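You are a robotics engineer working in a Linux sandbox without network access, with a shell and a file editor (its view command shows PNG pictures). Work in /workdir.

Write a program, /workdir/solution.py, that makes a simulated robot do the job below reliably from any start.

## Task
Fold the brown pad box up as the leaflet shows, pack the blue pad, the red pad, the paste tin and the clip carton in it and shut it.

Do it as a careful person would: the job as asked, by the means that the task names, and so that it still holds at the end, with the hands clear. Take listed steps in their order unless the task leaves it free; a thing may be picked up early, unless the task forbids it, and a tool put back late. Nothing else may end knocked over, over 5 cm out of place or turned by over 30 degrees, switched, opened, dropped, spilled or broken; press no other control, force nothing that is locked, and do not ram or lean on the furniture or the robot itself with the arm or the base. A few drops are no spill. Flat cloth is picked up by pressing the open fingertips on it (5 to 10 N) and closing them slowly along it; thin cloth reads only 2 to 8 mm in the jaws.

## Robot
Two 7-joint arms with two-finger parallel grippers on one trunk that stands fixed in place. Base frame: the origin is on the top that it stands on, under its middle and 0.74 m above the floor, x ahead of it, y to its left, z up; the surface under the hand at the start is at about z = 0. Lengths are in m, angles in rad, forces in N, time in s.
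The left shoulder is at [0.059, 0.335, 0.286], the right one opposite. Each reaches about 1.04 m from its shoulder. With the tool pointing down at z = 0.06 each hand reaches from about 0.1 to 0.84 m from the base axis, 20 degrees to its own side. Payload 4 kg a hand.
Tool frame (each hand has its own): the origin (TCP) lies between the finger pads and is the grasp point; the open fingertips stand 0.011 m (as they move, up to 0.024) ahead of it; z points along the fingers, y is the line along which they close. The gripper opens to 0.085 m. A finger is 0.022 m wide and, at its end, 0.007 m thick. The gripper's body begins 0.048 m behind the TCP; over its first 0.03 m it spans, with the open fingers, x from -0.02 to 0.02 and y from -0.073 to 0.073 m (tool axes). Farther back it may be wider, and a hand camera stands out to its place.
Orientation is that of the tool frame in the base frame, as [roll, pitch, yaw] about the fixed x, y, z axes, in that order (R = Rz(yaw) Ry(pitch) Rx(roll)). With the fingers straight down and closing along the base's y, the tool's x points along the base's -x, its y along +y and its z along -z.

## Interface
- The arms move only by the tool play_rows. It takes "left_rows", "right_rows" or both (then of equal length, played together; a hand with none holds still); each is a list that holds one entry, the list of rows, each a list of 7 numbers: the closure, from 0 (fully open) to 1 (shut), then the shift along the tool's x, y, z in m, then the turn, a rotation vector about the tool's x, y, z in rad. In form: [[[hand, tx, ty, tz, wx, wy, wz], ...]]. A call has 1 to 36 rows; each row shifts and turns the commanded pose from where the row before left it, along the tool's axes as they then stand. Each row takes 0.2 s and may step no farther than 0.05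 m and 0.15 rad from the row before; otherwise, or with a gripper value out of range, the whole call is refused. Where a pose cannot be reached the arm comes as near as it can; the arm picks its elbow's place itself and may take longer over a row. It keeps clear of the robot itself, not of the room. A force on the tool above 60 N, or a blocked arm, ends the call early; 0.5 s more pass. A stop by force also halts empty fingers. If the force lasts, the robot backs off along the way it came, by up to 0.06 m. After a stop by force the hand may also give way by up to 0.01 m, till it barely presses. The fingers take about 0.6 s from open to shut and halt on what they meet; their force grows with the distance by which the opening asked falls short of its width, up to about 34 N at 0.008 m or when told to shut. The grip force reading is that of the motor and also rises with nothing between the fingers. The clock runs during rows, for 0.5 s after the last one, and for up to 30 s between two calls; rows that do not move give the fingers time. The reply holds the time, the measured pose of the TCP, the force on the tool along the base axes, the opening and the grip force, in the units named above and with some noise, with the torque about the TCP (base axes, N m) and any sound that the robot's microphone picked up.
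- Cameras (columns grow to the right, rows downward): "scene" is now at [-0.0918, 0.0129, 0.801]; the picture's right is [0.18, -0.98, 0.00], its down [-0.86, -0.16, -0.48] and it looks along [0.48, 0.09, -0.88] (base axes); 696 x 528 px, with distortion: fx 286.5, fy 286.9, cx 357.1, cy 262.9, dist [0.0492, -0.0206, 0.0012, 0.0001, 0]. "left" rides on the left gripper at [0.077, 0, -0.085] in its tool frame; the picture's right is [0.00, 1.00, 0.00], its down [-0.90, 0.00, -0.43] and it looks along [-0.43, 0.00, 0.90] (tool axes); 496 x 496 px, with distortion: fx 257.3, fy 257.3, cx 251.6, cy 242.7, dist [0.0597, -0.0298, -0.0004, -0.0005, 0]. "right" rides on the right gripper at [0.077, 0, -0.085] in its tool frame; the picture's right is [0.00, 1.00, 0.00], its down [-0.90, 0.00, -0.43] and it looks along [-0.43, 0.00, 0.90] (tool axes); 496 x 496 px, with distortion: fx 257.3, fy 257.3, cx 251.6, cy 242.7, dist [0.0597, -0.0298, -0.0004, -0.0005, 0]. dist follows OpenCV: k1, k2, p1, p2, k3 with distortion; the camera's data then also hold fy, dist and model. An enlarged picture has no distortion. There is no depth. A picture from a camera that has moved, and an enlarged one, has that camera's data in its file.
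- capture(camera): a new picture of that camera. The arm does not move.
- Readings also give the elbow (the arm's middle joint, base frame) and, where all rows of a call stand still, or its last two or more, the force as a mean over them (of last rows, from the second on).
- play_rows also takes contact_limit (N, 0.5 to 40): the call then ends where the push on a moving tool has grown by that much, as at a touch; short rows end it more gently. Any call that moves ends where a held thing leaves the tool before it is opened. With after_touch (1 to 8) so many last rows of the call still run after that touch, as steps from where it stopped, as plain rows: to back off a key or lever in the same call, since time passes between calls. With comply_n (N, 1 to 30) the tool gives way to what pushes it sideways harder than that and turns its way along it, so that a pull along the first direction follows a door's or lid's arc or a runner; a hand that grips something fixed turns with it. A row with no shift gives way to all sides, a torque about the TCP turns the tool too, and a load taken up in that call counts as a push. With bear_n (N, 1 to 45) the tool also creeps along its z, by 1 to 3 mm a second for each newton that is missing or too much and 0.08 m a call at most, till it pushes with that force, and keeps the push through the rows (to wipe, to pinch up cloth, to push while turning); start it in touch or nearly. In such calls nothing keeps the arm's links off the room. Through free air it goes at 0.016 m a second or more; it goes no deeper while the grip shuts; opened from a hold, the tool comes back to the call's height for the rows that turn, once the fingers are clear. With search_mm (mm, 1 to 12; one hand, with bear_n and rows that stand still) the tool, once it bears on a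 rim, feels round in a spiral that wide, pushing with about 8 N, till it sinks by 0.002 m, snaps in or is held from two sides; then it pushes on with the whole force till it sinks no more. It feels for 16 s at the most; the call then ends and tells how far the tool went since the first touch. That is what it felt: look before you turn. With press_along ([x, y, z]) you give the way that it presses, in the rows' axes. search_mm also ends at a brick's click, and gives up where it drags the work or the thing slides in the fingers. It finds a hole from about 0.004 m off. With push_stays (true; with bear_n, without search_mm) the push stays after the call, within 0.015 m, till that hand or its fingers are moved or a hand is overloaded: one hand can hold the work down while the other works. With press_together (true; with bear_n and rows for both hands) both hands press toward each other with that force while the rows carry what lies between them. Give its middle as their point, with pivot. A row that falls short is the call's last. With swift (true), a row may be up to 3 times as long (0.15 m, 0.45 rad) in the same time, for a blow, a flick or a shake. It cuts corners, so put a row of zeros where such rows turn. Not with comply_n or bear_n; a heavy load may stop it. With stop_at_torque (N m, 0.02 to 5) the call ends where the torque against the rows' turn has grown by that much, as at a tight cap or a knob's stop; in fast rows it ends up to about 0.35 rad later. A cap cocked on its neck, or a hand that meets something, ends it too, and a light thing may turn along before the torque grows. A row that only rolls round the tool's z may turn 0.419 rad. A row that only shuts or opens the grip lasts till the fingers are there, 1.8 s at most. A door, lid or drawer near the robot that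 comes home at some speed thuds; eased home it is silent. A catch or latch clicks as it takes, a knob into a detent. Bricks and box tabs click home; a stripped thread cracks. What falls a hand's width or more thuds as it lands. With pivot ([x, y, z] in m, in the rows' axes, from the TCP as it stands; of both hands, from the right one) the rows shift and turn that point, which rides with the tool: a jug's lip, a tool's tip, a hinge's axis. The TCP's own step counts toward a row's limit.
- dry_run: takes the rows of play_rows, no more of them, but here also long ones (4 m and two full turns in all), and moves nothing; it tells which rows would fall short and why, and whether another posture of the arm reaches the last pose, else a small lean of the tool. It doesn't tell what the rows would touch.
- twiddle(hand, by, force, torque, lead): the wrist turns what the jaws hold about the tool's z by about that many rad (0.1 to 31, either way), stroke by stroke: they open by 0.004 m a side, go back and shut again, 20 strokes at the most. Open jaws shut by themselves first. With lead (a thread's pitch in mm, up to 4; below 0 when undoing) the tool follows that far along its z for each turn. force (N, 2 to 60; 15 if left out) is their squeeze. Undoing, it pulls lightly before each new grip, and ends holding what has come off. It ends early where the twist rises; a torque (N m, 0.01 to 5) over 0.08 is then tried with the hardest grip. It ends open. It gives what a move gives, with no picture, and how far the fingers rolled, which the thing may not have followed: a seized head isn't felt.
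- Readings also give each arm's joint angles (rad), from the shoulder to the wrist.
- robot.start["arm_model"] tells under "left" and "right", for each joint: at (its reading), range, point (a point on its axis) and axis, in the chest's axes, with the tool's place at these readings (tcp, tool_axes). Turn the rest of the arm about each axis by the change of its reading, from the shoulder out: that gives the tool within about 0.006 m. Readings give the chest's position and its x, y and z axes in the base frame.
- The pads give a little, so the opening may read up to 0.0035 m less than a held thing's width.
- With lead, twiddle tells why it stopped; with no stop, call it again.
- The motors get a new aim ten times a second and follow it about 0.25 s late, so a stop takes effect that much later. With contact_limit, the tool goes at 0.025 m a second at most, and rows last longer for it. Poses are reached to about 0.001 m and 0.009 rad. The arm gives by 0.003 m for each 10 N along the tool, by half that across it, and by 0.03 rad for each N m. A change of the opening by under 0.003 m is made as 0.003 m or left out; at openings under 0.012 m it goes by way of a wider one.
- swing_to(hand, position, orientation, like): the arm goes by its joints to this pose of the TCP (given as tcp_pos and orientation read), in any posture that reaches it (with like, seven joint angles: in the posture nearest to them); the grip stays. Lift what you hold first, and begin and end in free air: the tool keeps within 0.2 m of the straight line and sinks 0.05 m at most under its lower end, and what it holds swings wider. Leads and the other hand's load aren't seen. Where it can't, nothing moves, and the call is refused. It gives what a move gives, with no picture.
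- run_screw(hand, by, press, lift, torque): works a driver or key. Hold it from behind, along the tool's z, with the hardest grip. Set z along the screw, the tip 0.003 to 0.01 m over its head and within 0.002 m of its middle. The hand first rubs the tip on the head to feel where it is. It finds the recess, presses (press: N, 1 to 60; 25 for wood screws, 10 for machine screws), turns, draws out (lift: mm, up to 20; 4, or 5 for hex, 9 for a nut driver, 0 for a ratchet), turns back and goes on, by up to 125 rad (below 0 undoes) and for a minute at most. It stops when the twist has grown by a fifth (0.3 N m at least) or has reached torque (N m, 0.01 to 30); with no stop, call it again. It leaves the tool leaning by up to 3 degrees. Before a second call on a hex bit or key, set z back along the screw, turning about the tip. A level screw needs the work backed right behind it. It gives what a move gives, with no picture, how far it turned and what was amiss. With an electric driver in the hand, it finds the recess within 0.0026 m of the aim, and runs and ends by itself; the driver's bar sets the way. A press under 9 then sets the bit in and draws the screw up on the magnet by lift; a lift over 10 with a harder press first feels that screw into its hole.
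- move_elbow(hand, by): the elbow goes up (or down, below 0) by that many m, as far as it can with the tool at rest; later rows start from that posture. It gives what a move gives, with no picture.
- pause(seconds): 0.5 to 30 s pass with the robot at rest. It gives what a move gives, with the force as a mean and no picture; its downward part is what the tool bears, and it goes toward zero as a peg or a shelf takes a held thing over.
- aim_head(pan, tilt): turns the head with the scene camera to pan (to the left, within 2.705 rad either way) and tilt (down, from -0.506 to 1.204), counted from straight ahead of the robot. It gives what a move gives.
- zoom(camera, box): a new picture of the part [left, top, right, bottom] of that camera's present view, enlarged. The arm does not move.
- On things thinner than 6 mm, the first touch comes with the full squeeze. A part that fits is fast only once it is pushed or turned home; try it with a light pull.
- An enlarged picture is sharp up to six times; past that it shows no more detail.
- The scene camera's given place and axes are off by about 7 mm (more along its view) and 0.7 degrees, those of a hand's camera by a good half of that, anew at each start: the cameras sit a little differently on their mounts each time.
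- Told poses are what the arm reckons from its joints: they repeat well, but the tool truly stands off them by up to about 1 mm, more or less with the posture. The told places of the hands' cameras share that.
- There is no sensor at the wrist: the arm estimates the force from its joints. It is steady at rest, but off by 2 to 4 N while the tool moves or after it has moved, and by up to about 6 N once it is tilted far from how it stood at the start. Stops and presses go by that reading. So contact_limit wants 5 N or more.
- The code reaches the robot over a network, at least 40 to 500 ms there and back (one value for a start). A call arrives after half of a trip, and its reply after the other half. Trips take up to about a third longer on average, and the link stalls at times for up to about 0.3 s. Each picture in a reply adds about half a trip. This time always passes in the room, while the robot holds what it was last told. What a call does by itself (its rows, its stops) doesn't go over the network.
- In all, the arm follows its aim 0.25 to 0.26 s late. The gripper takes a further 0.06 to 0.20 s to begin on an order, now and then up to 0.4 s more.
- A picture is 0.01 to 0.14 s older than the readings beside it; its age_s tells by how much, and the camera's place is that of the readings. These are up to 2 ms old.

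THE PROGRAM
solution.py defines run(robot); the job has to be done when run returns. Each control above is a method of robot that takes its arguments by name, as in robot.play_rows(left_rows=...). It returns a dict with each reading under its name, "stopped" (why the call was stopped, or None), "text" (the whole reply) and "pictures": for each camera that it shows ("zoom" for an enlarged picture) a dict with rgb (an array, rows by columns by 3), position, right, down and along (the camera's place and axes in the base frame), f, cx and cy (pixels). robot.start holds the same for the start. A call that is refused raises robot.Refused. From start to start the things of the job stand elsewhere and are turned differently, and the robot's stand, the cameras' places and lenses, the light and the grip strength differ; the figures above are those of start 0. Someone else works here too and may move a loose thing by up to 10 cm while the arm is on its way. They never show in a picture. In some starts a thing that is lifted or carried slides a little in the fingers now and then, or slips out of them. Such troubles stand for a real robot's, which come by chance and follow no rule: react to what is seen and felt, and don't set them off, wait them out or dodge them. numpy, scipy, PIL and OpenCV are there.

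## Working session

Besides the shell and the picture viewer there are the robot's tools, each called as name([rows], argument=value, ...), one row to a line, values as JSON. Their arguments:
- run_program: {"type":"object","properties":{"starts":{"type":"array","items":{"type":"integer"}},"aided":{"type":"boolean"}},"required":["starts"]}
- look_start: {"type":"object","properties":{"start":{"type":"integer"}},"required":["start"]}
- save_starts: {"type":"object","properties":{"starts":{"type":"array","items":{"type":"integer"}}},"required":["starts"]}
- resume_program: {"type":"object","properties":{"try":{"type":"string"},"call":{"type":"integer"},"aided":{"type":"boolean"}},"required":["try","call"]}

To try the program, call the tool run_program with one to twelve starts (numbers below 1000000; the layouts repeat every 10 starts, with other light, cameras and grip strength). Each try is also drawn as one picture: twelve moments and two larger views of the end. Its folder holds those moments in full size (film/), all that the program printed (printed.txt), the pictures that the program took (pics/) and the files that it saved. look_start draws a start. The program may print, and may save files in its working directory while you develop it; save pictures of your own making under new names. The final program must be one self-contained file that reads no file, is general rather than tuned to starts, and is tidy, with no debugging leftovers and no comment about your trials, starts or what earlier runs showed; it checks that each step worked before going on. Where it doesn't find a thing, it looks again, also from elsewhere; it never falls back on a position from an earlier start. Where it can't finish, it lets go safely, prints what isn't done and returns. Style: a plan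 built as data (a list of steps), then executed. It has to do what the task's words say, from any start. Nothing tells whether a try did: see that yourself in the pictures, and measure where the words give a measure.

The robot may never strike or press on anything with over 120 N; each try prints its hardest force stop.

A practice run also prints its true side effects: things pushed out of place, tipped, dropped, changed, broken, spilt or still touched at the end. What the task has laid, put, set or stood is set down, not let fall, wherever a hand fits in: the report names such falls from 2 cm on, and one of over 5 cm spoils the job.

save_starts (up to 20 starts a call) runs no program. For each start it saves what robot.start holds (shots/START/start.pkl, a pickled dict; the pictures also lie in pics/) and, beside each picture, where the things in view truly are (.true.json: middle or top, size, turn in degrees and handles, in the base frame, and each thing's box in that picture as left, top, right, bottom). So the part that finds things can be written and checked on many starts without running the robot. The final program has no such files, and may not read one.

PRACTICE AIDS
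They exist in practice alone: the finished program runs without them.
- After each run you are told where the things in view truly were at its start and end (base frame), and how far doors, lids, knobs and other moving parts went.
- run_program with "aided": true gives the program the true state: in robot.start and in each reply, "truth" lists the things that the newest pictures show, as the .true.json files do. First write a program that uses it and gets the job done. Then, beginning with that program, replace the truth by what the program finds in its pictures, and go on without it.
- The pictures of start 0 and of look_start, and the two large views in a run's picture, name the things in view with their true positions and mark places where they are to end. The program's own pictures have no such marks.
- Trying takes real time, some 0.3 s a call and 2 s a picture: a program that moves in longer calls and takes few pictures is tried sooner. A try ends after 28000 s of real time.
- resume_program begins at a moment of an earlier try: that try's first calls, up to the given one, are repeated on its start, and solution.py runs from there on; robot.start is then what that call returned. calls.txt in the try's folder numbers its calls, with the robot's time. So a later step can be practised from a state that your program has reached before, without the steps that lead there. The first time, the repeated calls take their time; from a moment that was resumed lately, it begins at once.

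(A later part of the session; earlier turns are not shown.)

```bash
cd /workdir; cat src/d_strokes.py
```

```text
# ---------------------------------------------------------------- strokes of the fingers
# Poses are worked out in the box's own frame; a Hand goes through them at the place where the box lies.

ORIGIN = Box((0, 0, 0))
STIFFNESS = np.array([1500.0, 2600.0])  # of the arm at the fingertip, level and upright, N/m
SIDEWAYS = (0, 15, -15, 28, -28, 40, -40)


def grid(vs, us):
    return list(itertools.product(vs, us))


BASE_SPOTS = grid((-0.04, 0, 0.035), (-0.07, -0.035, 0, 0.035, 0.07))
REAR_SPOTS = grid((-0.045, -0.02), (-0.085, -0.06, -0.03, 0, 0.03, 0.06, 0.085))
MIDDLE_SPOTS = grid((-0.02, 0.005, 0.025), (-0.085, -0.055, -0.025, 0.025, 0.055, 0.085))
LID_SPOTS = grid((-0.145, -0.18), (-0.09, -0.06, -0.02, 0.02, 0.06, 0.09))
TUCK_SPOTS = grid((-0.16, -0.175), (-0.08, -0.04, 0, 0.04, 0.08))
FRONT_PARTS = ("front", "rim", "inner")
LID_PARTS = ("back", "lid", "tuck", "left wing", "right wing")


def half_span(axes, way):
    """How far the tip of the shut fingers extends from its middle along a direction."""
    return FINGER_HALF_WIDTH * abs(axes[:, 0] @ way) + FINGER_THICKNESS * abs(axes[:, 1] @ way)


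def stylus(point, axes, *normals):
    """Shut fingers whose tip rests against the planes through a point that have these normals."""
    middle = point + sum(normal * half_span(axes, normal) for normal in normals)
    return Pose(middle - axes[:, 2] * SHUT_REACH, axes, 0.0)


def edge_on(point, axes, toward, normal):
    """Shut fingers that touch a face at a point, with that edge of their tip that lies toward a direction."""
    across = unit(toward - axes[:, 2] * (toward @ axes[:, 2]))
    middle = -across * half_span(axes, across)
    middle = middle + normal * (half_span(axes, normal) - middle @ normal)
    return Pose(point + middle - axes[:, 2] * SHUT_REACH, axes, 0.0)


def free_leans(leans, count=8, cameras=4):
    """(penalty, orientation) for fingers that may lean and face any way."""
    for lean in leans:
        for toward in np.arange(count if lean else 1) * 2 * np.pi / count:
            for camera in np.arange(cameras) * 2 * np.pi / cameras:
                yield (lean / 40) ** 2, leaning(level(toward), lean, level(toward + camera))


def square_leans(out, sideways, outward, cameras=(0, 1, 2, 3)):
    """(penalty, orientation) for fingers that keep one face square to a level direction."""
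    for side, radial, camera in itertools.product(sideways, outward, cameras):
        axes = turn(out, rad(side)) @ leaning(out, radial, turn(UP, camera * np.pi / 2) @ out)
        yield (side / 40) ** 2 + (radial / 20) ** 2, axes


class Hand:
    """One hand at work on the box in a chosen way, with poses and forces in the box's own frame."""

    def __init__(self, job, way):
        self.job, self.rig, self.name = job, job.rig, way.hand
        self.axes, self.place, self.keys = way.option.axes, way.option.place, way.option.keys

    def world(self, poses):
        rotation, shift = self.job.box.frame()
        return [Pose(rotation @ pose.at + shift, rotation @ pose.axes, pose.opening) for pose in poses]

    def move(self, *poses, **options):
        ended = self.rig.move(self.name, *self.world(poses), **options)
        show(self.rig, self.name, sys._getframe(1).f_code.co_name[:4] + str(sys._getframe(1).f_lineno))  #D
        if not ended:
            raise Stuck(f"the {self.name} hand was stopped")

    def shift(self, by, **options):
        self.rig.shift(self.name, self.job.box.way(*by), **options)

    def grip(self, opening):
        self.rig.grip(self.name, opening)

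    def bear(self, push, idle=None):
        self.rig.bear(self.name, push, idle)

    def force(self):
        return self.rig.force(self.name) @ self.job.box.frame()[0]

    def lag(self):
        return self.rig.lag(self.name) @ self.job.box.frame()[0]

    def opening(self):
        return self.rig.measured(self.name).opening


class Stroke:
    """Something that one hand does to the box while the other holds it."""

    moving = ()                      # the panels that it moves
    stages = ()                      # the folds at each key pose
    result = {}                      # the folds that it leaves
    spots = BASE_SPOTS               # where the other hand may hold the box down
    meetings = ((slice(None), -1),)  # key poses of the two hands that occur together
    hover = HOVER
    hold = 35                        # the push of the hand that holds, N
    fair = 1.3                       # what it costs where there is plenty of room
    together = False                 # whether the two hands go through their key poses side by side

    def perform(self, hand, helper):
        raise NotImplementedError

    def settle(self, helper):
        """The other hand takes hold."""
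        spot = helper.keys[1]
        helper.move(*[spot._replace(at=spot.at + UP * height) for height in (0.012, 0.002)])
        helper.bear(self.hold)

    def choices(self):
        """(penalty, orientation, place) for each way of doing it."""
        raise NotImplementedError

    def keys(self, axes, place):
        """The poses that stand for the whole stroke."""
        raise NotImplementedError

    def twist(self, place, spots):
        """A penalty for each spot, by how readily the box would turn when held there."""
        return norm(spots, axis=1) * 3

    def helper(self, box):
        return Hold(self.spots, self.swept(box))

    def swept(self, box):
        return np.vstack([box.folded(stage).standing() for stage in ({}, *self.stages)])

    def obstacles(self, box):
        return [(box.standing(), 0)] + [(box.folded(stage).standing(self.moving), FINGERTIPS) for stage in self.stages]

    def menus(self, box):
        """The options of each hand that takes part, in the box's own frame."""
        box = box.moved(ORIGIN.place)
        helper, own = self.helper(box), self.menu(box)
        return [own] if helper is None else [own, own if helper is self else helper.menu(box)]

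    def menu(self, box):
        options = []
        for penalty, axes, place in self.choices():
            keys = self.keys(axes, place)
            options.append(Option(penalty, [hovering(keys[0], self.hover)] + keys, axes, place))
        return make_menu(options, self.obstacles(box))


class Hold(Stroke):
    """Shut fingers that press the box on the bench."""

    def __init__(self, spots, around):
        self.spots, self.around = spots, around

    def choices(self):
        return [(penalty, axes, spot) for penalty, axes in free_leans((0, 15, 28, 40)) for spot in self.spots]

    def keys(self, axes, place):
        return [stylus(np.array([*place, CARD]), axes, UP)]

    def obstacles(self, box):
        return [(box.standing(), 0), (self.around, 0)]


class Crease(Stroke):
    """Take a flat flap up by its edge and fold it past upright, so that it keeps a set."""

    outside, hold = 0.009, 40

    def __init__(self, flap, places, over, rest, spots=BASE_SPOTS, carried=(), press=0, edge=13):
        self.flap, self.places, self.over, self.spots, self.press, self.edge = flap, places, over, spots, press, edge
        self.moving = (flap, *carried)
        self.hinge, self.out = (np.array([*pair, 0.0]) for pair in PANELS[flap][1:3])
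        self.length = max((ORIGIN.spread(name, PANELS[name].outline) - self.hinge) @ self.out
                          for name in self.moving[:1 + (flap == "rim")][-1:]).max()
        self.stages = [{}, {flap: 60}, {flap: over}]
        self.result = {flap: rest}

    def choices(self):
        return [(penalty + 0.3 * (camera % 2), axes, place) for camera in range(4) for place in self.places
                for penalty, axes in square_leans(self.out, SIDEWAYS, (0, -10), [camera])]

    def twist(self, place, spots):
        return (((spots - self.hinge[:2]) @ np.cross(UP, self.out)[:2] - place) / 0.055) ** 2

    def tip(self, axes, place, s, z):
        """The tip s out from the hinge and z over the bench."""
        return stylus(self.hinge + np.cross(UP, self.out) * place + self.out * s + UP * z, axes, self.out, UP)

    @staticmethod
    def under(radius, degrees):
        """(s, z) of a point on the flap's outer face."""
        c, s = np.cos(rad(degrees)), np.sin(rad(degrees))
        return radius * c + CARD / 2 * s, CARD / 2 + radius * s - CARD / 2 * c

    def lifting(self, push, degrees):
        """Where to send the tip so that it pushes along the flap and carries its edge by friction."""
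        c, s = np.cos(rad(degrees)), np.sin(rad(degrees))
        along = push * np.interp(degrees, (35, 60), (1, 0.6))
        across = 0.35 * self.edge * np.interp(degrees, (0, 12, 35, 60), (0.2, 1, 1, 0.7))
        return self.under(self.length, degrees) + (along * np.array([-c, -s]) + across * np.array([-s, c])) / STIFFNESS

    def tipping(self):
        angles = np.linspace(80, self.over, 9)
        return [self.under(self.length * np.interp(a, (110, 140), (0.6, 0.9)), a) for a in angles]

    def keys(self, axes, place):
        spots = [(self.length + self.outside, 0), self.under(0.7 * self.length, 60), self.tipping()[-1]]
        return [self.tip(axes, place, *spot) for spot in spots]

    def follow(self, hand, spots, beyond):
        hand.move(*[self.tip(hand.axes, hand.place, s + beyond, z) for s, z in spots])

    def lift(self, hand, push):
        """Carry the edge up by friction. Tells how far beyond its expected place the edge lies, or None if it slipped."""
        outside, pushing = self.length + self.outside, self.length - push / STIFFNESS[0]
        self.follow(hand, [(outside, 0.014), (outside, 0.003), (outside - 0.002, -0.003), (self.length, -0.003),
                           (pushing, -0.003), (pushing, -0.003)], 0)
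        beyond = hand.lag() @ self.out - push / STIFFNESS[0]
        for angles in ((2, 2), (3, 3), (9, 15), (21, 27, 33)):
            self.follow(hand, [self.lifting(push, a) for a in angles], beyond)
            felt = hand.force() @ (self.out * np.cos(rad(angles[-1])) + UP * np.sin(rad(angles[-1])))
            if felt < 0.3 * push:
                return None
            s, z = self.lifting(push, angles[-1]) + [beyond + hand.lag() @ self.out, hand.lag()[2]]
            beyond -= np.clip((push - felt) / 1800, -0.002, 0.004)
        self.follow(hand, [self.lifting(push, a) for a in (40, 47, 54, 60)], beyond)
        return float(np.clip(s - np.sqrt(max(self.length ** 2 - z ** 2, 0)), -0.003, 0.003))

    def perform(self, hand, helper):
        for push in self.edge * np.array([1, 1.25, 1.5]):
            beyond = self.lift(hand, push)
            if beyond is not None:
                break
            hand.shift(UP * 0.006)
        else:
            raise Stuck(f"the {self.flap} slipped off the fingertip")
        print('   beyond', beyond)  #D
        # The flap stays a little raised, so the tip can now come under it.
        self.follow(hand, [(self.length + 0.005, z) for z in (self.lifting(self.edge, 60)[1], 0.003)], beyond)
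        idle = hand.force()[2]
        depth = self.length * np.sin(rad(22)) - 0.004
        scoop = [np.subtract(self.under(self.length - 0.003, a), (0, depth)) for a in range(22, 60, 7)]
        self.follow(hand, scoop + self.tipping(), beyond)
        if self.press:
            hand.bear(self.press, idle)
        self.follow(hand, self.tipping()[::-2] + [(0.03, 0.7 * self.length)], beyond)


class Ear(Stroke):
    """Sweep an ear round its hinge, well past square."""

    back, hold = -58, 28

    def __init__(self, ear, over):
        self.ear, self.over = ear, over
        self.side = {PANELS[ear].parent: 88}
        self.moving = (ear,)
        self.stages = [{}, {ear: 10}, {ear: 80}, {ear: over}]
        self.result = {ear: 0.6 * (over - 22)}

    def choices(self):
        outward = np.sign(PANELS[self.ear].hinge[1])
        return [(penalty + 5 * max(axes[1, 2] * outward, 0), axes, None)
                for penalty, axes in free_leans((0, 12, 24, 34)) if axes[1, 2] * outward < 0.16]

    def against(self, axes, degrees, off=0.0):
        panel = PANELS[self.ear]
        box = ORIGIN.folded({**self.side, self.ear: degrees})
        spot = box.at(panel.hinge[0] + 0.034 * panel.out[0], np.sign(panel.hinge[1]) * 0.1575, 0, self.ear)
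        normal, down, depth = box.way(0, 0, -1, self.ear), axes[:, 2], 0.022
        across = normal - down * (normal @ down)
        beside = (half_span(axes, normal) + depth * max(-normal @ down, 0) + off) / (across @ across)
        return stylus(spot + across * beside + down * depth, axes)

    def keys(self, axes, place):
        return [self.against(axes, self.back, 0.004)] + [self.against(axes, a) for a in (10, 80, self.over)]

    def perform(self, hand, helper):
        hand.move(hand.keys[1])
        hand.move(*[self.against(hand.axes, a) for a in np.linspace(-45, self.over, 15)], contact_limit=16)
        hand.move(*[self.against(hand.axes, a) for a in np.linspace(self.over, 75, 5)[1:]], self.against(hand.axes, 70, 0.004))


class Raise(Stroke):
    """Pinch a standing flap and draw the wall that carries it up by it."""

    over = 100

    def __init__(self):
        self.stages = [self.folds(a) for a in (0, self.over / 2, self.over)]

    def keys(self, axes, place):
        return [self.pinching(axes, place, *key) for key in ((0, 0.045), (self.over / 2,), (self.over,))]

    def pinching(self, axes, place, angle, opening=0.0):
        start, now = (ORIGIN.folded(self.folds(a)) for a in (0, angle))
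        axes = now.frame(self.carrier)[0] @ start.frame(self.carrier)[0].T @ axes
        return Pose(now.at(*self.spot(place), self.carrier) - axes[:, 2] * SHUT_REACH, axes, opening)

    def perform(self, hand, helper):
        hand.move(*[self.pinching(hand.axes, hand.place, 0, w) for w in (0.045, 0.03, 0.015, 0.005, 0, 0, 0)])
        hand.move(*[self.pinching(hand.axes, hand.place, a) for a in np.linspace(0, self.over, 13)])
        hand.move(*[self.pinching(hand.axes, hand.place, a) for a in np.linspace(0.9, 0.6, 4) * self.over])
        hand.grip(0.04)
        hand.shift(-0.04 * self.pinching(hand.axes, hand.place, 0.6 * self.over).axes[:, 2])


class RaiseFront(Raise):
    moving, spots, carrier = FRONT_PARTS, MIDDLE_SPOTS, "inner"
    result = {"front": 45, "rim": 50}

    def choices(self):
        return [(penalty, axes, place) for place in (0, 0.03, -0.03, 0.06, -0.06)
                for penalty, axes in square_leans(AHEAD, SIDEWAYS[:5], (0,), (1, 3))]

    def twist(self, place, spots):
        return ((spots[:, 1] - place) / 0.12) ** 2 + (0.064 - spots[:, 0]) * 8

    def folds(self, angle):
        return {"front": angle, "rim": 90 - 0.85 * angle}

    def spot(self, place):
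        return 0.137, place, CARD / 2


class RaiseBack(Raise):
    moving, carrier, fair, over = LID_PARTS, "lid", 2.0, 76
    result = {"back": 25, "lid": 0}

    def choices(self):
        return [((lean + 28) ** 2 / 900 + (8 - tilt) / 20, turn(AHEAD, rad(tilt * side)) @ axes, side)
                for side in (1, -1) for tilt in (8, 0) for lean in (-55, -45, -35, -25, -15, -5)
< truncated lines 334-357 >
...[(penalty + abs(place), axes, place) for place in (0, 0.03, -0.03)
                for penalty, axes in square_leans(AHEAD, SIDEWAYS[:5], (0, 10), (1, 3))]

    @staticmethod
    def tip(axes, place, v, z):
        return stylus(np.array([v, place, z]), axes, AHEAD, UP)

    def keys(self, axes, place):
        return [self.tip(axes, place, *self.path[k]) for k in (0, 3, 7, 11)]

    def perform(self, hand, helper):
        hand.move(hand.keys[1])
        hand.move(*[self.tip(hand.axes, hand.place, *spot) for spot in self.path[:9]], step=0.007)
        for spot in self.path[9:]:
            hand.move(self.tip(hand.axes, hand.place, *spot), step=0.006)
            if hand.force()[2] > 25:
                break
        hand.move(*[self.tip(hand.axes, hand.place, *spot) for spot in self.path[9:3:-1]], step=0.01)


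class Pinch(Stroke):
    """One finger holds the front wall up while the other brings the inner wall down and its tabs home."""

    moving, spots = FRONT_PARTS, REAR_SPOTS
    hold = 30
    result = dict.fromkeys(FRONT_PARTS + ("left side", "right side", "left front ear", "right front ear"), 90)
    stages = [{}, {"front": 90}, {"front": 90, "rim": 100}, result]
    # (v, z) of the outer fingertip, outward lean, opening
    path = [(0.118, 0.022, 36, 0.085), (0.085, 0.03, 36, 0.085), (0.064, 0.037, 36, 0.085), (0.064, 0.037, 36, 0.043),
            (0.064, 0.034, 22, 0.038), (0.064, 0.028, 7, 0.033), (0.064, 0.018, 0, 0.029), (0.0645, 0.006, 0, 0.029)]

    def choices(self):
        return [(penalty + abs(place), axes, place) for place in (0, 0.03, -0.03)
                for penalty, axes in square_leans(AHEAD, SIDEWAYS[:5], (0,), (1, 3))]

    @staticmethod
    def astride(axes, place, v, z, lean, opening):
        axes = turn(LEFT, rad(lean)) @ axes
        front = axes[:, 1] * np.sign(axes[0, 1])
        tip = np.array([v, place, z + FINGER_HALF_WIDTH * abs(axes[2, 0])])
        return Pose(tip - front * opening / 2 - axes[:, 2] * reach(opening), axes, opening)

    def keys(self, axes, place):
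        return [self.astride(axes, place, *self.path[k]) for k in (0, 2, 5, 7)]

    def perform(self, hand, helper):
        def astride(*spot):
            return self.astride(hand.axes, hand.place, *spot)

        hand.move(hand.keys[1])
        for a, b in zip(self.path, self.path[1:]):
            hand.move(*[astride(*spot) for spot in np.linspace(a, b, 7)[1:]])
        hand.move(*[astride(0.0655, 0.006, 0, w) for w in np.repeat((0.022, 0.016, 0.01), 3)])
        hand.grip(0)
        # Rocking the hand lifts the inner wall a little, so that its tabs pass over the base.
        for lean in (5, 10, 0, 10, 15, 0):
            if hand.opening() < 0.012:
                break
            hand.move(*[astride(0.0655, 0.006, lean, hand.opening())._replace(opening=0)] * 3)
        hand.grip(0.035)


class Close(Stroke):
    """Shut fingers push the lid up and over from behind, back the rear wall, and at last press the lid home."""

    moving, hover = LID_PARTS, 0.17
    ajar, start = 62, 20
    stages = [{}, {"back": 90}, {"back": 90, "lid": ajar}, {"back": 90, "lid": 80}, {"back": 90, "lid": 90}]
    result = {"back": 88, "lid": 92, "tuck": 87}
    meetings = ((3, 1), (3, 2), (4, 2), (4, 3), (5, 3))

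    def choices(self):
        return [(penalty + 4 * abs(place), axes, place) for place in (0, 0.025, -0.025)
                for penalty, axes in square_leans(-AHEAD, SIDEWAYS[:5], (0, 10), (0, 2))]

    def helper(self, box):
        return Tuck()

    def twist(self, place, spots):
        return 20 * np.abs(spots - place)

    @staticmethod
    def behind(axes, place, angle, off=0.0):
        """The tip behind the lid, which stands at that angle from flat."""
        box = ORIGIN.folded({"back": min(angle, 90), "lid": max(angle - 90, 0)})
        if angle < 90:
            return stylus(box.at(-0.2255, place, 0, "lid") - UP * 0.014 - AHEAD * off, axes, -AHEAD, UP)
        spot = box.at(np.interp(angle, (90, 110, 150), (-0.21, -0.205, -0.165)), place, -off, "lid")
        return edge_on(spot, axes, AHEAD, box.way(0, 0, -1, "lid"))

    @staticmethod
    def backing(axes, place, z, off=0.0):
        return stylus(np.array([-0.0655 - off, place, z]), axes, -AHEAD, UP)

    @staticmethod
    def pressing(axes, place, z):
        return stylus(np.array([-0.01, place, z]), axes, UP)

    def keys(self, axes, place):
        return ([self.behind(axes, place, *a) for a in ((self.start, 0.015), (90,), (90 + self.ajar,))]
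                + [self.backing(axes, place, 0.028), self.pressing(axes, place, 0.056)])

    def settle(self, helper):
        near = Tuck.stopping(helper.axes, helper.place, 0.01)
        helper.move(hovering(near), near, helper.keys[1])

    def perform(self, hand, helper):
        rear, front = (hand.axes, hand.place), (helper.axes, helper.place)
        hand.move(hand.keys[1], *[self.behind(*rear, a) for a in np.linspace(self.start, 120, 16)])
        out = Tuck.stopping(*front, 0.06)
        helper.move(out)
        hand.move(*[self.behind(*rear, a) for a in np.linspace(120, 90 + self.ajar, 10)])
        hand.job.look({"back": 90, "lid": self.ajar}, ("tuck",))
        tuck = hand.job.box.folds["tuck"]
        over = Tuck.on_tuck(*front, self.ajar, tuck, 0.012)
        helper.move(out._replace(at=np.append(out.at[:2], over.at[2])), over,
                    Tuck.on_tuck(*front, self.ajar + 2, tuck + 10), step=0.015)
        hand.move(self.behind(*rear, 90 + self.ajar, 0.008), self.backing(*rear, 0.08, 0.015),
                  self.backing(*rear, 0.028, 0.015), step=0.02)
        hand.move(self.backing(*rear, 0.028, -0.003), step=0.005)
        for spot in Tuck.path:
            helper.move(Tuck.on_tuck(*front, *spot), step=0.004)
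        helper.shift(AHEAD * 0.001)
        hand.move(self.backing(*rear, 0.028, 0.006), self.backing(*rear, 0.075, 0.006),
                  self.pressing(*rear, 0.075), self.pressing(*rear, 0.056))
        helper.shift((0.03, 0, 0.005))
        hand.move(self.pressing(*rear, 0.043), step=0.002)
        hand.move(self.pressing(*rear, 0.055), step=0.003)


class Tuck(Stroke):
    """Shut fingers keep the tray from sliding, then fold the tuck in behind the front wall."""

    moving = LID_PARTS + FRONT_PARTS
    stages = [{}, {"back": 90, "lid": Close.ajar}, {"back": 90, "lid": 80}]
    # (lid, tuck, how far the tip is sent into the card)
    path = [(64, 70, -0.002), (65, 85, -0.004), (66, 100, -0.006), (70, 102, -0.007), (74, 102, -0.007), (78, 100, -0.007)]

    def choices(self):
        return [(penalty / 4 + 4 * abs(place), axes, place) for place in (0, 0.025, -0.025)
                for penalty, axes in square_leans(AHEAD, SIDEWAYS[:3], (30,), (1, 3))]

    @staticmethod
    def stopping(axes, place, off=0.0):
        return edge_on(np.array([0.0655 + off, place, 0.025]), axes, -AHEAD, AHEAD)

    @staticmethod
    def on_tuck(axes, place, lid, tuck, off=0.0):
        box = ORIGIN.folded({"back": 90, "lid": lid, "tuck": tuck})
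        return edge_on(box.at(-0.2425, place, -off, "tuck"), axes, -AHEAD, box.way(0, 0, -1, "tuck"))

    def keys(self, axes, place):
        return [self.stopping(axes, place), self.on_tuck(axes, place, Close.ajar, 45), self.on_tuck(axes, place, 78, 100)]



# ---------------------------------------------------------------- sliding the box and carrying things

def detour(start, via, goal, room, scale, count):
    """A short path of even steps, near a first guess, along which room(points) stays above zero as far as it can."""
    random = np.random.default_rng(0)
    blend = np.maximum(1 - np.abs(np.linspace(0, 4, 25)[:, None] - np.arange(5)), 0)
    corners = np.array([start, (start + via) / 2, via, (via + goal) / 2, goal])
    for scatter in np.geomspace(0.07, 0.004, 40):
        trials = corners + blend[::6, 1:4] @ random.normal(0, scatter, (50, 3, len(start))) / scale
        trials[0] = corners
        paths = blend @ trials
        steps = norm(np.diff(paths, axis=1) * scale, axis=-1)
        costs = np.sqrt(24 * (steps ** 2).sum(1)) + 20 * (np.maximum(-room(paths)[:, 1:], 0) * (0.02 + steps) * 12).sum(1)
        corners = trials[costs.argmin()]
    along = np.append(0, np.cumsum(steps[costs.argmin()]))
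    even = np.linspace(0, along[-1], count + 1)
    return np.column_stack([np.interp(even, along, column) for column in paths[costs.argmin()].T]), costs.min()


def scattered(points, places):
    """Points of the box, for many places of it."""
    return points @ np.swapaxes(about(UP, places[..., 2]), -1, -2) + places[..., None, :] * [1, 1, 0]


class Slide(Stroke):
    """Both hands press on the flat blank and take it through some places."""

    hold, tolerance, together = 10, 0.025, True
    spots = (grid((0.135, 0.085, 0.0, -0.085, -0.14, -0.2), (-0.09, 0, 0.09))
             + grid((0.085, 0, -0.085), (-0.138, 0.138)) + grid((-0.24,), (-0.07, 0, 0.07)))

    def __init__(self, box, places):
        self.steps = [Box([*box.local(Box(place).at(0, 0))[:2], place[2] - box.place[2]]) for place in places]
        self.meetings = [(k, k) for k in range(len(places) + 1)]

    def choices(self):
        return [(penalty, axes, spot) for penalty, axes in free_leans((0, 25), 6) for spot in self.spots]

    def keys(self, axes, place):
        return [stylus(step.at(*place, CARD), axes, UP) for step in self.steps]

    def twist(self, place, spots):
        return (0.22 / np.maximum(norm(spots - place, axis=1), 0.01)) ** 3

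    def helper(self, box):
        return self

    def perform(self, hand, helper):
        rig, paths = hand.rig, {}
        for one in (hand, helper):
            self.settle(one)
            depth = rig.aim[one.name].at[2] - one.keys[1].at[2]
            paths[one.name] = [pose._replace(at=pose.at + UP * depth) for pose in one.world(one.keys[1:])]
        count = int(max(norm(b.at - a.at) for path in paths.values() for a, b in zip(path, path[1:])) / 0.012) + 1
        rig.play({name: [a._replace(at=at) for a, b in zip(path, path[1:]) for at in np.linspace(a.at, b.at, count + 1)[1:]]
                  for name, path in paths.items()})
        for one in (hand, helper): show(rig, one.name, 'drag')  #D


class Tow(Slide):
    """One hand pinches a side that stands, and takes the box through some places."""

    tolerance = 0.008

    def __init__(self, box, places):
        super().__init__(box, places)
        self.sides = [side for side, name in ((1, "left side"), (-1, "right side")) if box.folds[name] > 60]

    def choices(self):
        return [(penalty, axes, (v, side * 0.119, 0.03)) for side in self.sides for v in (0, 0.03, -0.03)
                for penalty, axes in square_leans(LEFT, SIDEWAYS, (0,), (1, 3))]

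    def keys(self, axes, place):
        turned = [step.frame()[0] @ axes for step in self.steps]
        return [Pose(step.at(*place) - axes[:, 2] * SHUT_REACH, axes, 0.03) for step, axes in zip(self.steps, turned)]

    def obstacles(self, box):
        return [(box.standing(), FINGERTIPS)] * 2

    def helper(self, box):
        return None

    def perform(self, hand):
        hand.move(hand.keys[1])
        hand.grip(0)
        hand.move(*[key._replace(opening=0) for key in hand.keys[1:]], step=0.015)
        hand.grip(0.03)


Thing = namedtuple("Thing", "at heading")  # the middle of its underside, and the direction of its length


class Pack:
    """Take a thing from above and set it down in the tray."""

    fair, result = 2.0, {}

    def __init__(self, name, width, lengthwise, spot):
        self.name, self.width, self.spot = name, width, spot
        self.cameras = (np.pi / 2, -np.pi / 2) if lengthwise else (0, np.pi)
        self.round = name == "paste tin"

    def swept(self, box):
        return box.standing()

    def menus(self, box):
        return None

    def holding(self, arm, at, camera, opening, most=3):
        """The grip on the thing when its underside is at a point; near the shoulder the wrist has to lean away."""
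        away = (at - arm.shoulder) * [1, 1, 0]
        axes = leaning(unit(away), np.clip((0.27 - norm(away)) * 170, 0, most), level(camera))
        return Pose(at - axes[:, 2] * (reach(self.width) + 0.002), axes, opening)

    def taking(self, arm, thing, camera):
        return self.holding(arm, thing.at, camera, min(self.width + 0.022, FULL_OPENING))

    def paths(self, arms, hand, bench, thing, box):
        """Ways for the thing's underside, on either side of the mast: low, but over the wall of the tray."""
        lid = box.standing(set(PANELS) - set(LID_PARTS))
        lid = lid[lid[:, 2] > 0.042][::2] * [1, 1, 0]
        keep_off = [(np.array(spot), distance) for spot, distance in (
            ((0.02, 0, 0), 0.135), ((-0.05, 0, 0), 0.135), (arms[hand].column[0], 0.21), (arms[OTHER[hand]].column[0], 0.16))]

        def room(points):
            points = points @ np.eye(2, 3)
            return np.min([norm(points - spot, axis=-1) - distance for spot, distance in keep_off]
                          + [bench.support(points) - 0.05, bench.apart(points) - 0.06,
                             gap(points[..., None, :], 0.0, lid, 0.07)], 0)

        start, goal = thing.at[:2], box.at(*self.spot)[:2]
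        vias = [(start + goal) / 2]
        if to_segment(np.zeros(2), start, goal) < 0.16:
            vias = [side * 0.17 * unit(goal - start)[::-1] * [1, -1] for side in (1, -1)]
        for via in vias:
            points = detour(start, via, goal, room, 1.0, 12)[0] @ np.eye(2, 3)
            outside = (np.abs(box.local(points)[:, :2]) - [0.066, 0.121]).max(1)
            points[:, 2] = np.where(outside < 0.11, 0.052, 0.04)
            if gap(points * [1, 1, 0], 0.0, lid, 0.05) > 0 and bench.support(points).min() > 0.01:
                yield points

    def menu(self, arms, hand, bench, thing, box):
        picks = np.arange(8) * np.pi / 4 if self.round else np.add(self.cameras, thing.heading)
        arm, options = arms[hand], []
        for points in self.paths(arms, hand, bench, thing, box):
            along = np.linspace(0, 1, len(points))
            for pick, put, extra, timing in itertools.product(picks, self.cameras, (0, -1, 1), (1, 0.5, 2)):
                spin = wrap(box.place[2] + np.pi / 2 + put - pick) + 2 * np.pi * extra
                if abs(spin) < 4.5:
                    take = self.taking(arm, thing, pick)
                    carried = [self.holding(arm, point, pick + spin * f ** timing, self.width, 3 + 40 * f * (1 - f))
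                               for point, f in zip(points, along)]
                    leave = self.holding(arm, box.at(*self.spot, CARD), pick + spin, self.width)
                    options.append(Option(0.15 * abs(spin) + 0.2 * abs(np.log(timing)),
                                          [hovering(take, 0.12), take, *carried, leave], None, pick - thing.heading))
        return options and make_menu(options, [(box.standing(), FINGERTIPS)] * len(options[0].keys))._replace(first=8)
```

```bash
cd /workdir; sed -n 328,362p src/d_strokes.py; cat src/e_job.py
```

```text
    moving, carrier, fair, over = LID_PARTS, "lid", 2.0, 76
    result = {"back": 25, "lid": 0}

    def choices(self):
        return [((lean + 28) ** 2 / 900 + (8 - tilt) / 20, turn(AHEAD, rad(tilt * side)) @ axes, side)
                for side in (1, -1) for tilt in (8, 0) for lean in (-55, -45, -35, -25, -15, -5)
                for _, axes in square_leans(LEFT, (lean,), (0,), (1, 3))]

    def twist(self, place, spots):
        return ((spots[:, 1] - 0.05 * place) / 0.12) ** 2 + (spots[:, 0] + 0.064) * 8

    def folds(self, angle):
        return {"back": angle, "lid": -0.2 * angle}

    def spot(self, place):
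        return -0.175, place * 0.1123, 0.019


class Roll(Stroke):
    """Shut fingers roll the inner wall over the ears and down, so that its crease breaks."""

    moving, spots = FRONT_PARTS, REAR_SPOTS
    stages = [{}, {"front": 90, "rim": 55}, {"front": 90, "rim": 90}, {"front": 90, "rim": 95, "inner": 55}]
    result = {"front": 49, "rim": 64, "inner": 30}
    # (v, z) of the tip's rear edge
    path = [(0.12, 0.02), (0.085, 0.025), (0.068, 0.03), (0.066, 0.045), (0.056, 0.056), (0.04, 0.058), (0.03, 0.054),
            (0.026, 0.046), (0.026, 0.036), (0.029, 0.026), (0.034, 0.018), (0.038, 0.014)]

    def choices(self):
        return [(penalty + abs(place), axes, place) for place in (0, 0.03, -0.03)
                for penalty, axes in square_leans(AHEAD, SIDEWAYS[:5], (0, 10), (1, 3))]

    @staticmethod
    def tip(axes, place, v, z):
        return stylus(np.array([v, place, z]), axes, AHEAD, UP)

# ---------------------------------------------------------------- the job

def side(name):
    return Crease(name + " side", (0, 0.04, -0.04), 145, 88, carried=(name + " front ear", name + " back ear"), press=25)


def wing(name):
    return Crease(name + " wing", (0, 0.012, -0.012), 160, 97, LID_SPOTS, press=10)


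PLAN = [
    ("fold the left side up", side("left")),
    ("fold the right side up", side("right")),
    ("turn the left front ear in", Ear("left front ear", 150)),
    ("turn the right front ear in", Ear("right front ear", 150)),
    ("turn the left back ear in", Ear("left back ear", 165)),
    ("turn the right back ear in", Ear("right back ear", 165)),
    ("crease the top of the front wall", Crease("rim", (0, 0.03, -0.03), 140, 64, carried=("inner", "front"), edge=20)),
    ("raise the front wall", RaiseFront()),
    ("roll the front wall over the ears", Roll()),
    ("press its tabs into the slots", Pinch()),
    ("fold the left wing of the lid up", wing("left")),
    ("fold the right wing of the lid up", wing("right")),
    ("fold the tuck of the lid up", Crease("tuck", (0, 0.04, -0.04, 0.075, -0.075), 105, 41, TUCK_SPOTS, edge=21)),
    ("raise the back wall", RaiseBack()),
    ("pack the blue pad", Pack("blue pad", 0.045, False, (-0.027, -0.053))),
    ("pack the red pad", Pack("red pad", 0.045, False, (-0.027, 0.053))),
    ("pack the paste tin", Pack("paste tin", 0.044, True, (0.022, 0.055))),
    ("pack the clip carton", Pack("clip carton", 0.07, True, (0.022, -0.035))),
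    ("shut the lid", Close()),
]


def apart(a, b):
    """How far two places of the box differ, as the way that its corners would have to go."""
    return norm(a[..., :2] - b[..., :2], axis=-1) + 0.2 * np.abs(wrap(a[..., 2] - b[..., 2]))


class Job:
    def __init__(self, robot):
        self.rig = Rig(robot)
        self.eyes = Eyes(self.rig)
        self.box, self.things, self.place = None, {}, None

    # ------------------------------------------------------------ looking

    def look(self, folds=None, judged=(), cameras=("scene", *HANDS)):
        self.box = self.box.folded(folds or {})
        pics = self.eyes.look(self.box.points(), cameras)
        note(self, pics, 'look', judged)
        KNOWN.update(self.box.folds)
        self.box = true_box()

    def look_round(self):
        views = self.eyes.panorama()
        self.box = true_box()
        self.things = true_things()
        note(self, views, 'round', ())
        self.rig.bench = survey(views, self.rig.shape(), true_board())
        spots = np.array([t.at for t in self.things.values()])  #D
        self.eyes.face(spots.mean(0))  #D
        note(self, [self.eyes.scene, self.eyes.closeup(np.vstack([spots + d for d in np.vstack([np.eye(3), -np.eye(3)]) * 0.08]))], 'board', ())  #D
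        self.eyes.face(self.box.at(-0.05, 0))  #D

    def calibrate(self, hands):
        """Look at the flat blank from two opposite sides, which shows how the cameras sit on their mounts."""
        rig, views = self.rig, []
        options = [Option(6 * norm(np.add(spot, (0.03, 0))), [Pose(np.array([*spot, 0.2]) + 0.03 * level(a), tool_axes(-UP, level(a)), 0.0)], None, a)
                   for spot in grid((-0.1, -0.03, 0.04, 0.1), (-0.07, 0, 0.07)) for a in np.arange(12) * np.pi / 6]
        for hand in hands:
            found = ways(rig.arms, hand, placed(make_menu(options), self.box), rig.bench, rig.joints(hand))
            couples = sorted(itertools.combinations(found[:150], 2), key=lambda two: sum(way.cost for way in two)
                             + 2 * np.cos(two[0].option.place - two[1].option.place) + 0.1 * np.abs(two[0].joints - two[1].joints).max())
            for way in couples[0] if couples else ():
                if rig.take_places([way], self.obstacles()):
                    rig.grip(hand, 0)
                    views.append(self.eyes.view(hand))
        self.stand_clear()
        views += self.eyes.look(self.box.points(), ("scene",))
        note(self, views, 'calib', ())

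    def obstacles(self):
        return self.box.standing()

    # ------------------------------------------------------------ choosing

    def teams(self, stroke, menus, box, count=1, now=False):
        """The cheapest ways to do a stroke, as (cost, worker, helper); now counts in the travel from the present postures."""
        rig, found = self.rig, []

        def ways_of(hand, menu, most):
            return ways(rig.arms, hand, placed(menu, box), rig.bench, rig.joints(hand) if now else None, most)

        for hand, other in OTHER.items():
            workers = ways_of(hand, menus[0], 80 if now else 30)
            if len(menus) == 1:
                found += [(way.cost, way) for way in workers]
            elif workers:
                found += pairs(workers, ways_of(other, menus[1], 300), stroke, count)
        return sorted(found, key=lambda team: team[0])[:count]

    def carries(self, pack, box):
        rig, thing = self.rig, self.things[pack.name]
        return sorted((way for hand in HANDS for way in ways(
            rig.arms, hand, pack.menu(rig.arms, hand, rig.bench, thing, box), rig.bench, rig.joints(hand))), key=lambda way: way.cost)

    def roomy_places(self, swept):
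        """Places where the blank lies on the bench and its flaps clear the robot, with a penalty for each, the best first."""
        bench, arms = self.rig.bench, self.rig.arms.values()
        places = np.array([self.box.place, *itertools.product(CELLS[24:-24:2], CELLS[16:-16:2], rad(np.arange(-180, 180, 15)))])
        body, flat = (np.vstack([ORIGIN.spread(name, PANELS[name].outline) for name in names]) for names in (("base", "lid"), PANELS))
        places = places[bench.support(scattered(body, places)).min(1) > 0.01]
        margin = bench.margin(scattered(flat, places)).min(1)
        places, margin = places[margin > 0.012], margin[margin > 0.012]
        swept = np.unique(np.round(swept / 0.03), axis=0) * 0.03
        room = to_capsules(scattered(swept, places), 0, MAST + [arm.column for arm in arms])
        far = np.max([norm(places[:, :2] - arm.shoulder[:2], axis=1) for arm in arms], 0)
        penalty = 6 * np.maximum(1 - room / 0.14, 0) ** 2 + 3 * np.maximum(1 - margin / 0.06, 0) ** 2 + 10 * np.maximum(far - 0.65, 0)
        order = np.argsort(penalty + 2 * apart(places, self.box.place))
        order = order[room[order] > 0.03][:300]
        return places[order], penalty[order]

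    def awkwardness(self, step, box, menus):
        """How much more a step costs at a place than where there is plenty of room."""
        found = [team[0] for team in self.teams(step, menus, box)] if menus else [way.cost for way in self.carries(step, box)]
        return max(min(found, default=np.inf) - step.fair, 0)

    def choose_places(self, steps):
        """A place for the box at each step, so that all have room and it is seldom moved.

        The cheapest sequence is found from hopeful guesses, which are replaced by true costs along it till none is left."""
        states = [ORIGIN.folded(self.box.folds)]
        for step in steps:
            states.append(states[-1].folded(step.result))
        menus = [step.menus(state) for step, state in zip(steps, states)]
        places, penalty = self.roomy_places(np.vstack([step.swept(state) for step, state in zip(steps, states)]))
        if not len(places):
            raise Failed("there is no room to work on the box")
        distance = apart(places[:, None], places)
        moves = np.where(distance > 0, 1.2 + 5 * distance, 0)
        extra, known = np.zeros((len(steps), len(places))), np.zeros((len(steps), len(places)), bool)
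        trouble, passable = np.ones(len(steps)), set()
        count = 0; t0 = time.time()  #D
        while True:
            total, sources = 2 * apart(places, self.box.place) + 0.5 * (apart(places, self.box.place) > 0), []
            for k in range(len(steps)):
                through = total[:, None] + moves + 100 * (k == 0) * (distance > 0)
                sources.append(through.argmin(0))
                total = through.min(0) + extra[k] + penalty / len(steps)
            if not np.isfinite(total.min()):
                raise Failed("there is no room to work on the box")
            path = [total.argmin()]
            for source in sources[:0:-1]:
                path.insert(0, source[path[0]])
            doubts = [k for k, n in enumerate(path) if not known[k, n]]
            tows = [tow for tow in zip(range(1, len(path)), path, path[1:]) if tow[1] != tow[2] and tow not in passable]
            if tows:
                k, a, b = tows[0]
                if self.course(states[k].moved(places[a]), places[b])[1] < 0.003:
                    passable.add(tows[0])
                else:
                    moves += 3 * np.exp(-(distance[a, :, None] ** 2 + distance[b] ** 2) / 0.06 ** 2) * (distance > 0)
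                    moves[a, b] = np.inf
                    print('   no tow', k, places[a], places[b])  #D
            elif doubts:
                k = max(doubts, key=trouble.__getitem__)
                n = path[k]
                cost = self.awkwardness(steps[k], states[k].moved(places[n]), menus[k])
                extra[k] = np.where(known[k], extra[k], np.maximum(extra[k], min(cost, 4) * np.exp(-(distance[n] / 0.05) ** 2)))
                extra[k, n], known[k, n] = cost + cost ** 2 / 4, True
                trouble[k] += 0.3 * (min(cost, 8) - trouble[k])
                count += 1  #D
            else:
                print('places', total.min(), count, len(places), '%.0fs' % (time.time() - t0), extra[range(len(path)), path].round(1))  #D
                for k, n in enumerate(path): (k == 0 or n != path[k - 1]) and print('   from', k, places[n] * [1, 1, 57.3])  #D
                return places[path]

    # ------------------------------------------------------------ doing

    def course(self, box, goal):
        """Places that lead the box to a goal, and by how much it comes too near to something on the way."""
        rig, here, shape = self.rig, box.place, box.moved(ORIGIN.place)
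        rim = np.vstack([shape.spread(name, panel.outline) for name, panel in PANELS.items()])
        standing = np.unique(np.round(shape.standing() / 0.02), axis=0) * 0.02
        middles = np.array([[0.0, 0, 0], [-0.1, 0, 0]])
        posts = MAST[:-1] + [arm.column for arm in rig.arms.values()]

        def room(places):
            free = to_capsules(scattered(standing, places), 0.02, posts) if len(standing) else 1
            return np.minimum(np.minimum(rig.bench.margin(scattered(rim, places)).min(-1) - 0.02, free),
                              rig.bench.support(scattered(middles, places)).min(-1) - 0.06)

        spin = wrap(goal[2] - here[2])
        goals = [np.append(goal[:2], here[2] + a) for a in (spin, spin - 2 * np.pi * np.sign(spin))[:1 + (abs(spin) > 2)]]
        path = np.linspace(here, goals[0], 25)
        least = min(room(path[[0, -1]]).min(), 0)
        if room(path).min() < least - 0.002:
            path = min((detour(here, (here + end) / 2, end, room, np.array([1, 1, 0.2]), 24) for end in goals),
                       key=lambda found: found[1])[0]
        return path, least - room(path).min() - 0.005

    def slide(self):
        """Bring the box to the place chosen for the work, in as few legs as the arms' reach allows."""
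        kind = Tow if len(self.box.standing()) else Slide
        for _ in range(8):
            if apart(self.box.place, self.place) < kind.tolerance:
                return
            course, found = self.course(self.box, self.place)[0], []
            for share in (24, 18, 12, 6):
                stroke = kind(self.box, course[:share + 1:3])
                found += [(cost + (24 - share) / 3, course[share], stroke, team)
                          for cost, *team in self.teams(stroke, stroke.menus(self.box), self.box, 2, True)]
                if any(entry[0] < (30 - share) / 3 for entry in found):
                    break
            for c_, goal, stroke, team in sorted(found, key=lambda entry: entry[0])[:5]:
                print('slide', self.box.place, '->', goal, [(w.hand, w.option.place) for w in team], '%.1f' % c_)  #D
                hands = self.take_up(stroke, team)
                if hands:
                    if apart(self.box.place, course[0]) < 0.012:
                        stroke.perform(*hands)
                        self.rig.rise(*HANDS)
                        self.box = self.box.moved(goal)
                        self.look()
                    break
            else:
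                return

    def take_up(self, stroke, team):
        """Bring the hands over the box and look at it from there; gives the hands, if the arms can go on."""
        hands = [Hand(self, way) for way in team]
        keys = [{hand.name: hand.world(hand.keys[1:])} for hand in hands]
        if stroke.together:
            keys = [dict(keys[0], **keys[-1])]
        if self.rig.take_places(team[::-1], self.obstacles()) and all(map(self.rig.reaches, keys)):
            self.look()
            return hands
        return None

    def stand_clear(self):
        """Take both arms away from the box and out of the head's sight of it."""
        sight = np.linspace(self.box.points()[::12], MAST[-1][0], 8)[:-2].reshape(-1, 3)
        for hand in HANDS * 2:
            self.rig.stand_aside(hand, sight, self.obstacles(), 0.02)

    def approach(self, stroke):
        """Bring both hands over the box for a stroke, and let one take hold."""
        for attempt in range(4):
            if apart(self.box.place, self.place) > (0.02 if attempt else 0.03):
                self.slide()
            planned = self.box.place
            found = self.teams(stroke, stroke.menus(self.box), self.box, 5, True)
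            print('  costs', ['%.1f' % f[0] for f in found])  #D
            if not found or found[0][0] > stroke.fair + 2.5 and not attempt:
                self.slide()
                continue
            for _, *team in found:
                print('  ', *['%s z%s x%s %s c%.1f' % (w.hand, w.option.axes[:, 2].round(2), w.option.axes[:, 0].round(1), w.option.place, w.cost) for w in team])  #D
                hands = self.take_up(stroke, team)
                if hands and apart(self.box.place, planned) > 0.015:
                    break
                if hands:
                    stroke.settle(hands[1])
                    self.look(cameras=("scene", hands[0].name))
                    return hands
        raise Failed("the arms find no way to the box")

    def fold(self, stroke):
        hand, helper = self.approach(stroke)
        stroke.perform(hand, helper)
        self.rig.rise(hand.name, helper.name)
        self.look(stroke.result, stroke.moving)
        show(self.rig, hand.name, 'REST')  #D

    def pack(self, pack):
        rig = self.rig
        self.things = true_things()
        if apart(self.box.place, self.place) > 0.03:
            self.slide()
        for way in self.carries(pack, self.box)[:6]:
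            print('  ', way.hand, '%.1f' % way.cost)  #D
            hand, keys = way.hand, way.option.keys
            if rig.take_places([way], self.obstacles()) and rig.reaches({hand: keys[1:]}):
                break
        else:
            raise Failed("no arm can carry it")
        note(self, [self.eyes.view(hand)], 'thing', ())
        self.things = true_things()
        thing = self.things[pack.name]
        take = pack.taking(rig.arms[hand], thing, way.option.place + thing.heading if not pack.round else np.arctan2(*keys[1].axes[1::-1, 0]))
        rig.move(hand, hovering(take, 0.05), step=0.02)
        note(self, [self.eyes.view(hand)], 'near', ())  #D
        rig.move(hand, take, step=0.02)
        rig.grip(hand, 0); show(rig, hand, 'grip')
        rig.move(hand, keys[2]._replace(opening=0), step=0.02)
        note(self, [self.eyes.view(hand)], 'held', ())  #D
        rig.move(hand, *[key._replace(opening=0) for key in keys[3:-1]], step=0.02); show(rig, hand, 'over')
        self.look()
        rig.move(hand, keys[-1]._replace(opening=0), step=0.01); show(rig, hand, 'down')
        rig.grip(hand, pack.width + 0.008)
        rig.rise(hand)
        self.look()
        t = TRUTH[pack.name]; print(pack.name, self.box.local(np.array(t['centre'])), t['yaw'], t['tilt'])  #D

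    def prepare(self):
        self.look_round()
        self.calibrate(("left",))
        self.places = self.choose_places([step for _, step in PLAN])
        self.place = self.places[0]
        self.eyes.face(Box(self.place).at(-0.05, 0))
        self.slide()
        self.calibrate(HANDS)

    def do(self, step):
        self.place = self.places[[s for _, s in PLAN].index(step)]
        (self.fold if isinstance(step, Stroke) else self.pack)(step)
```

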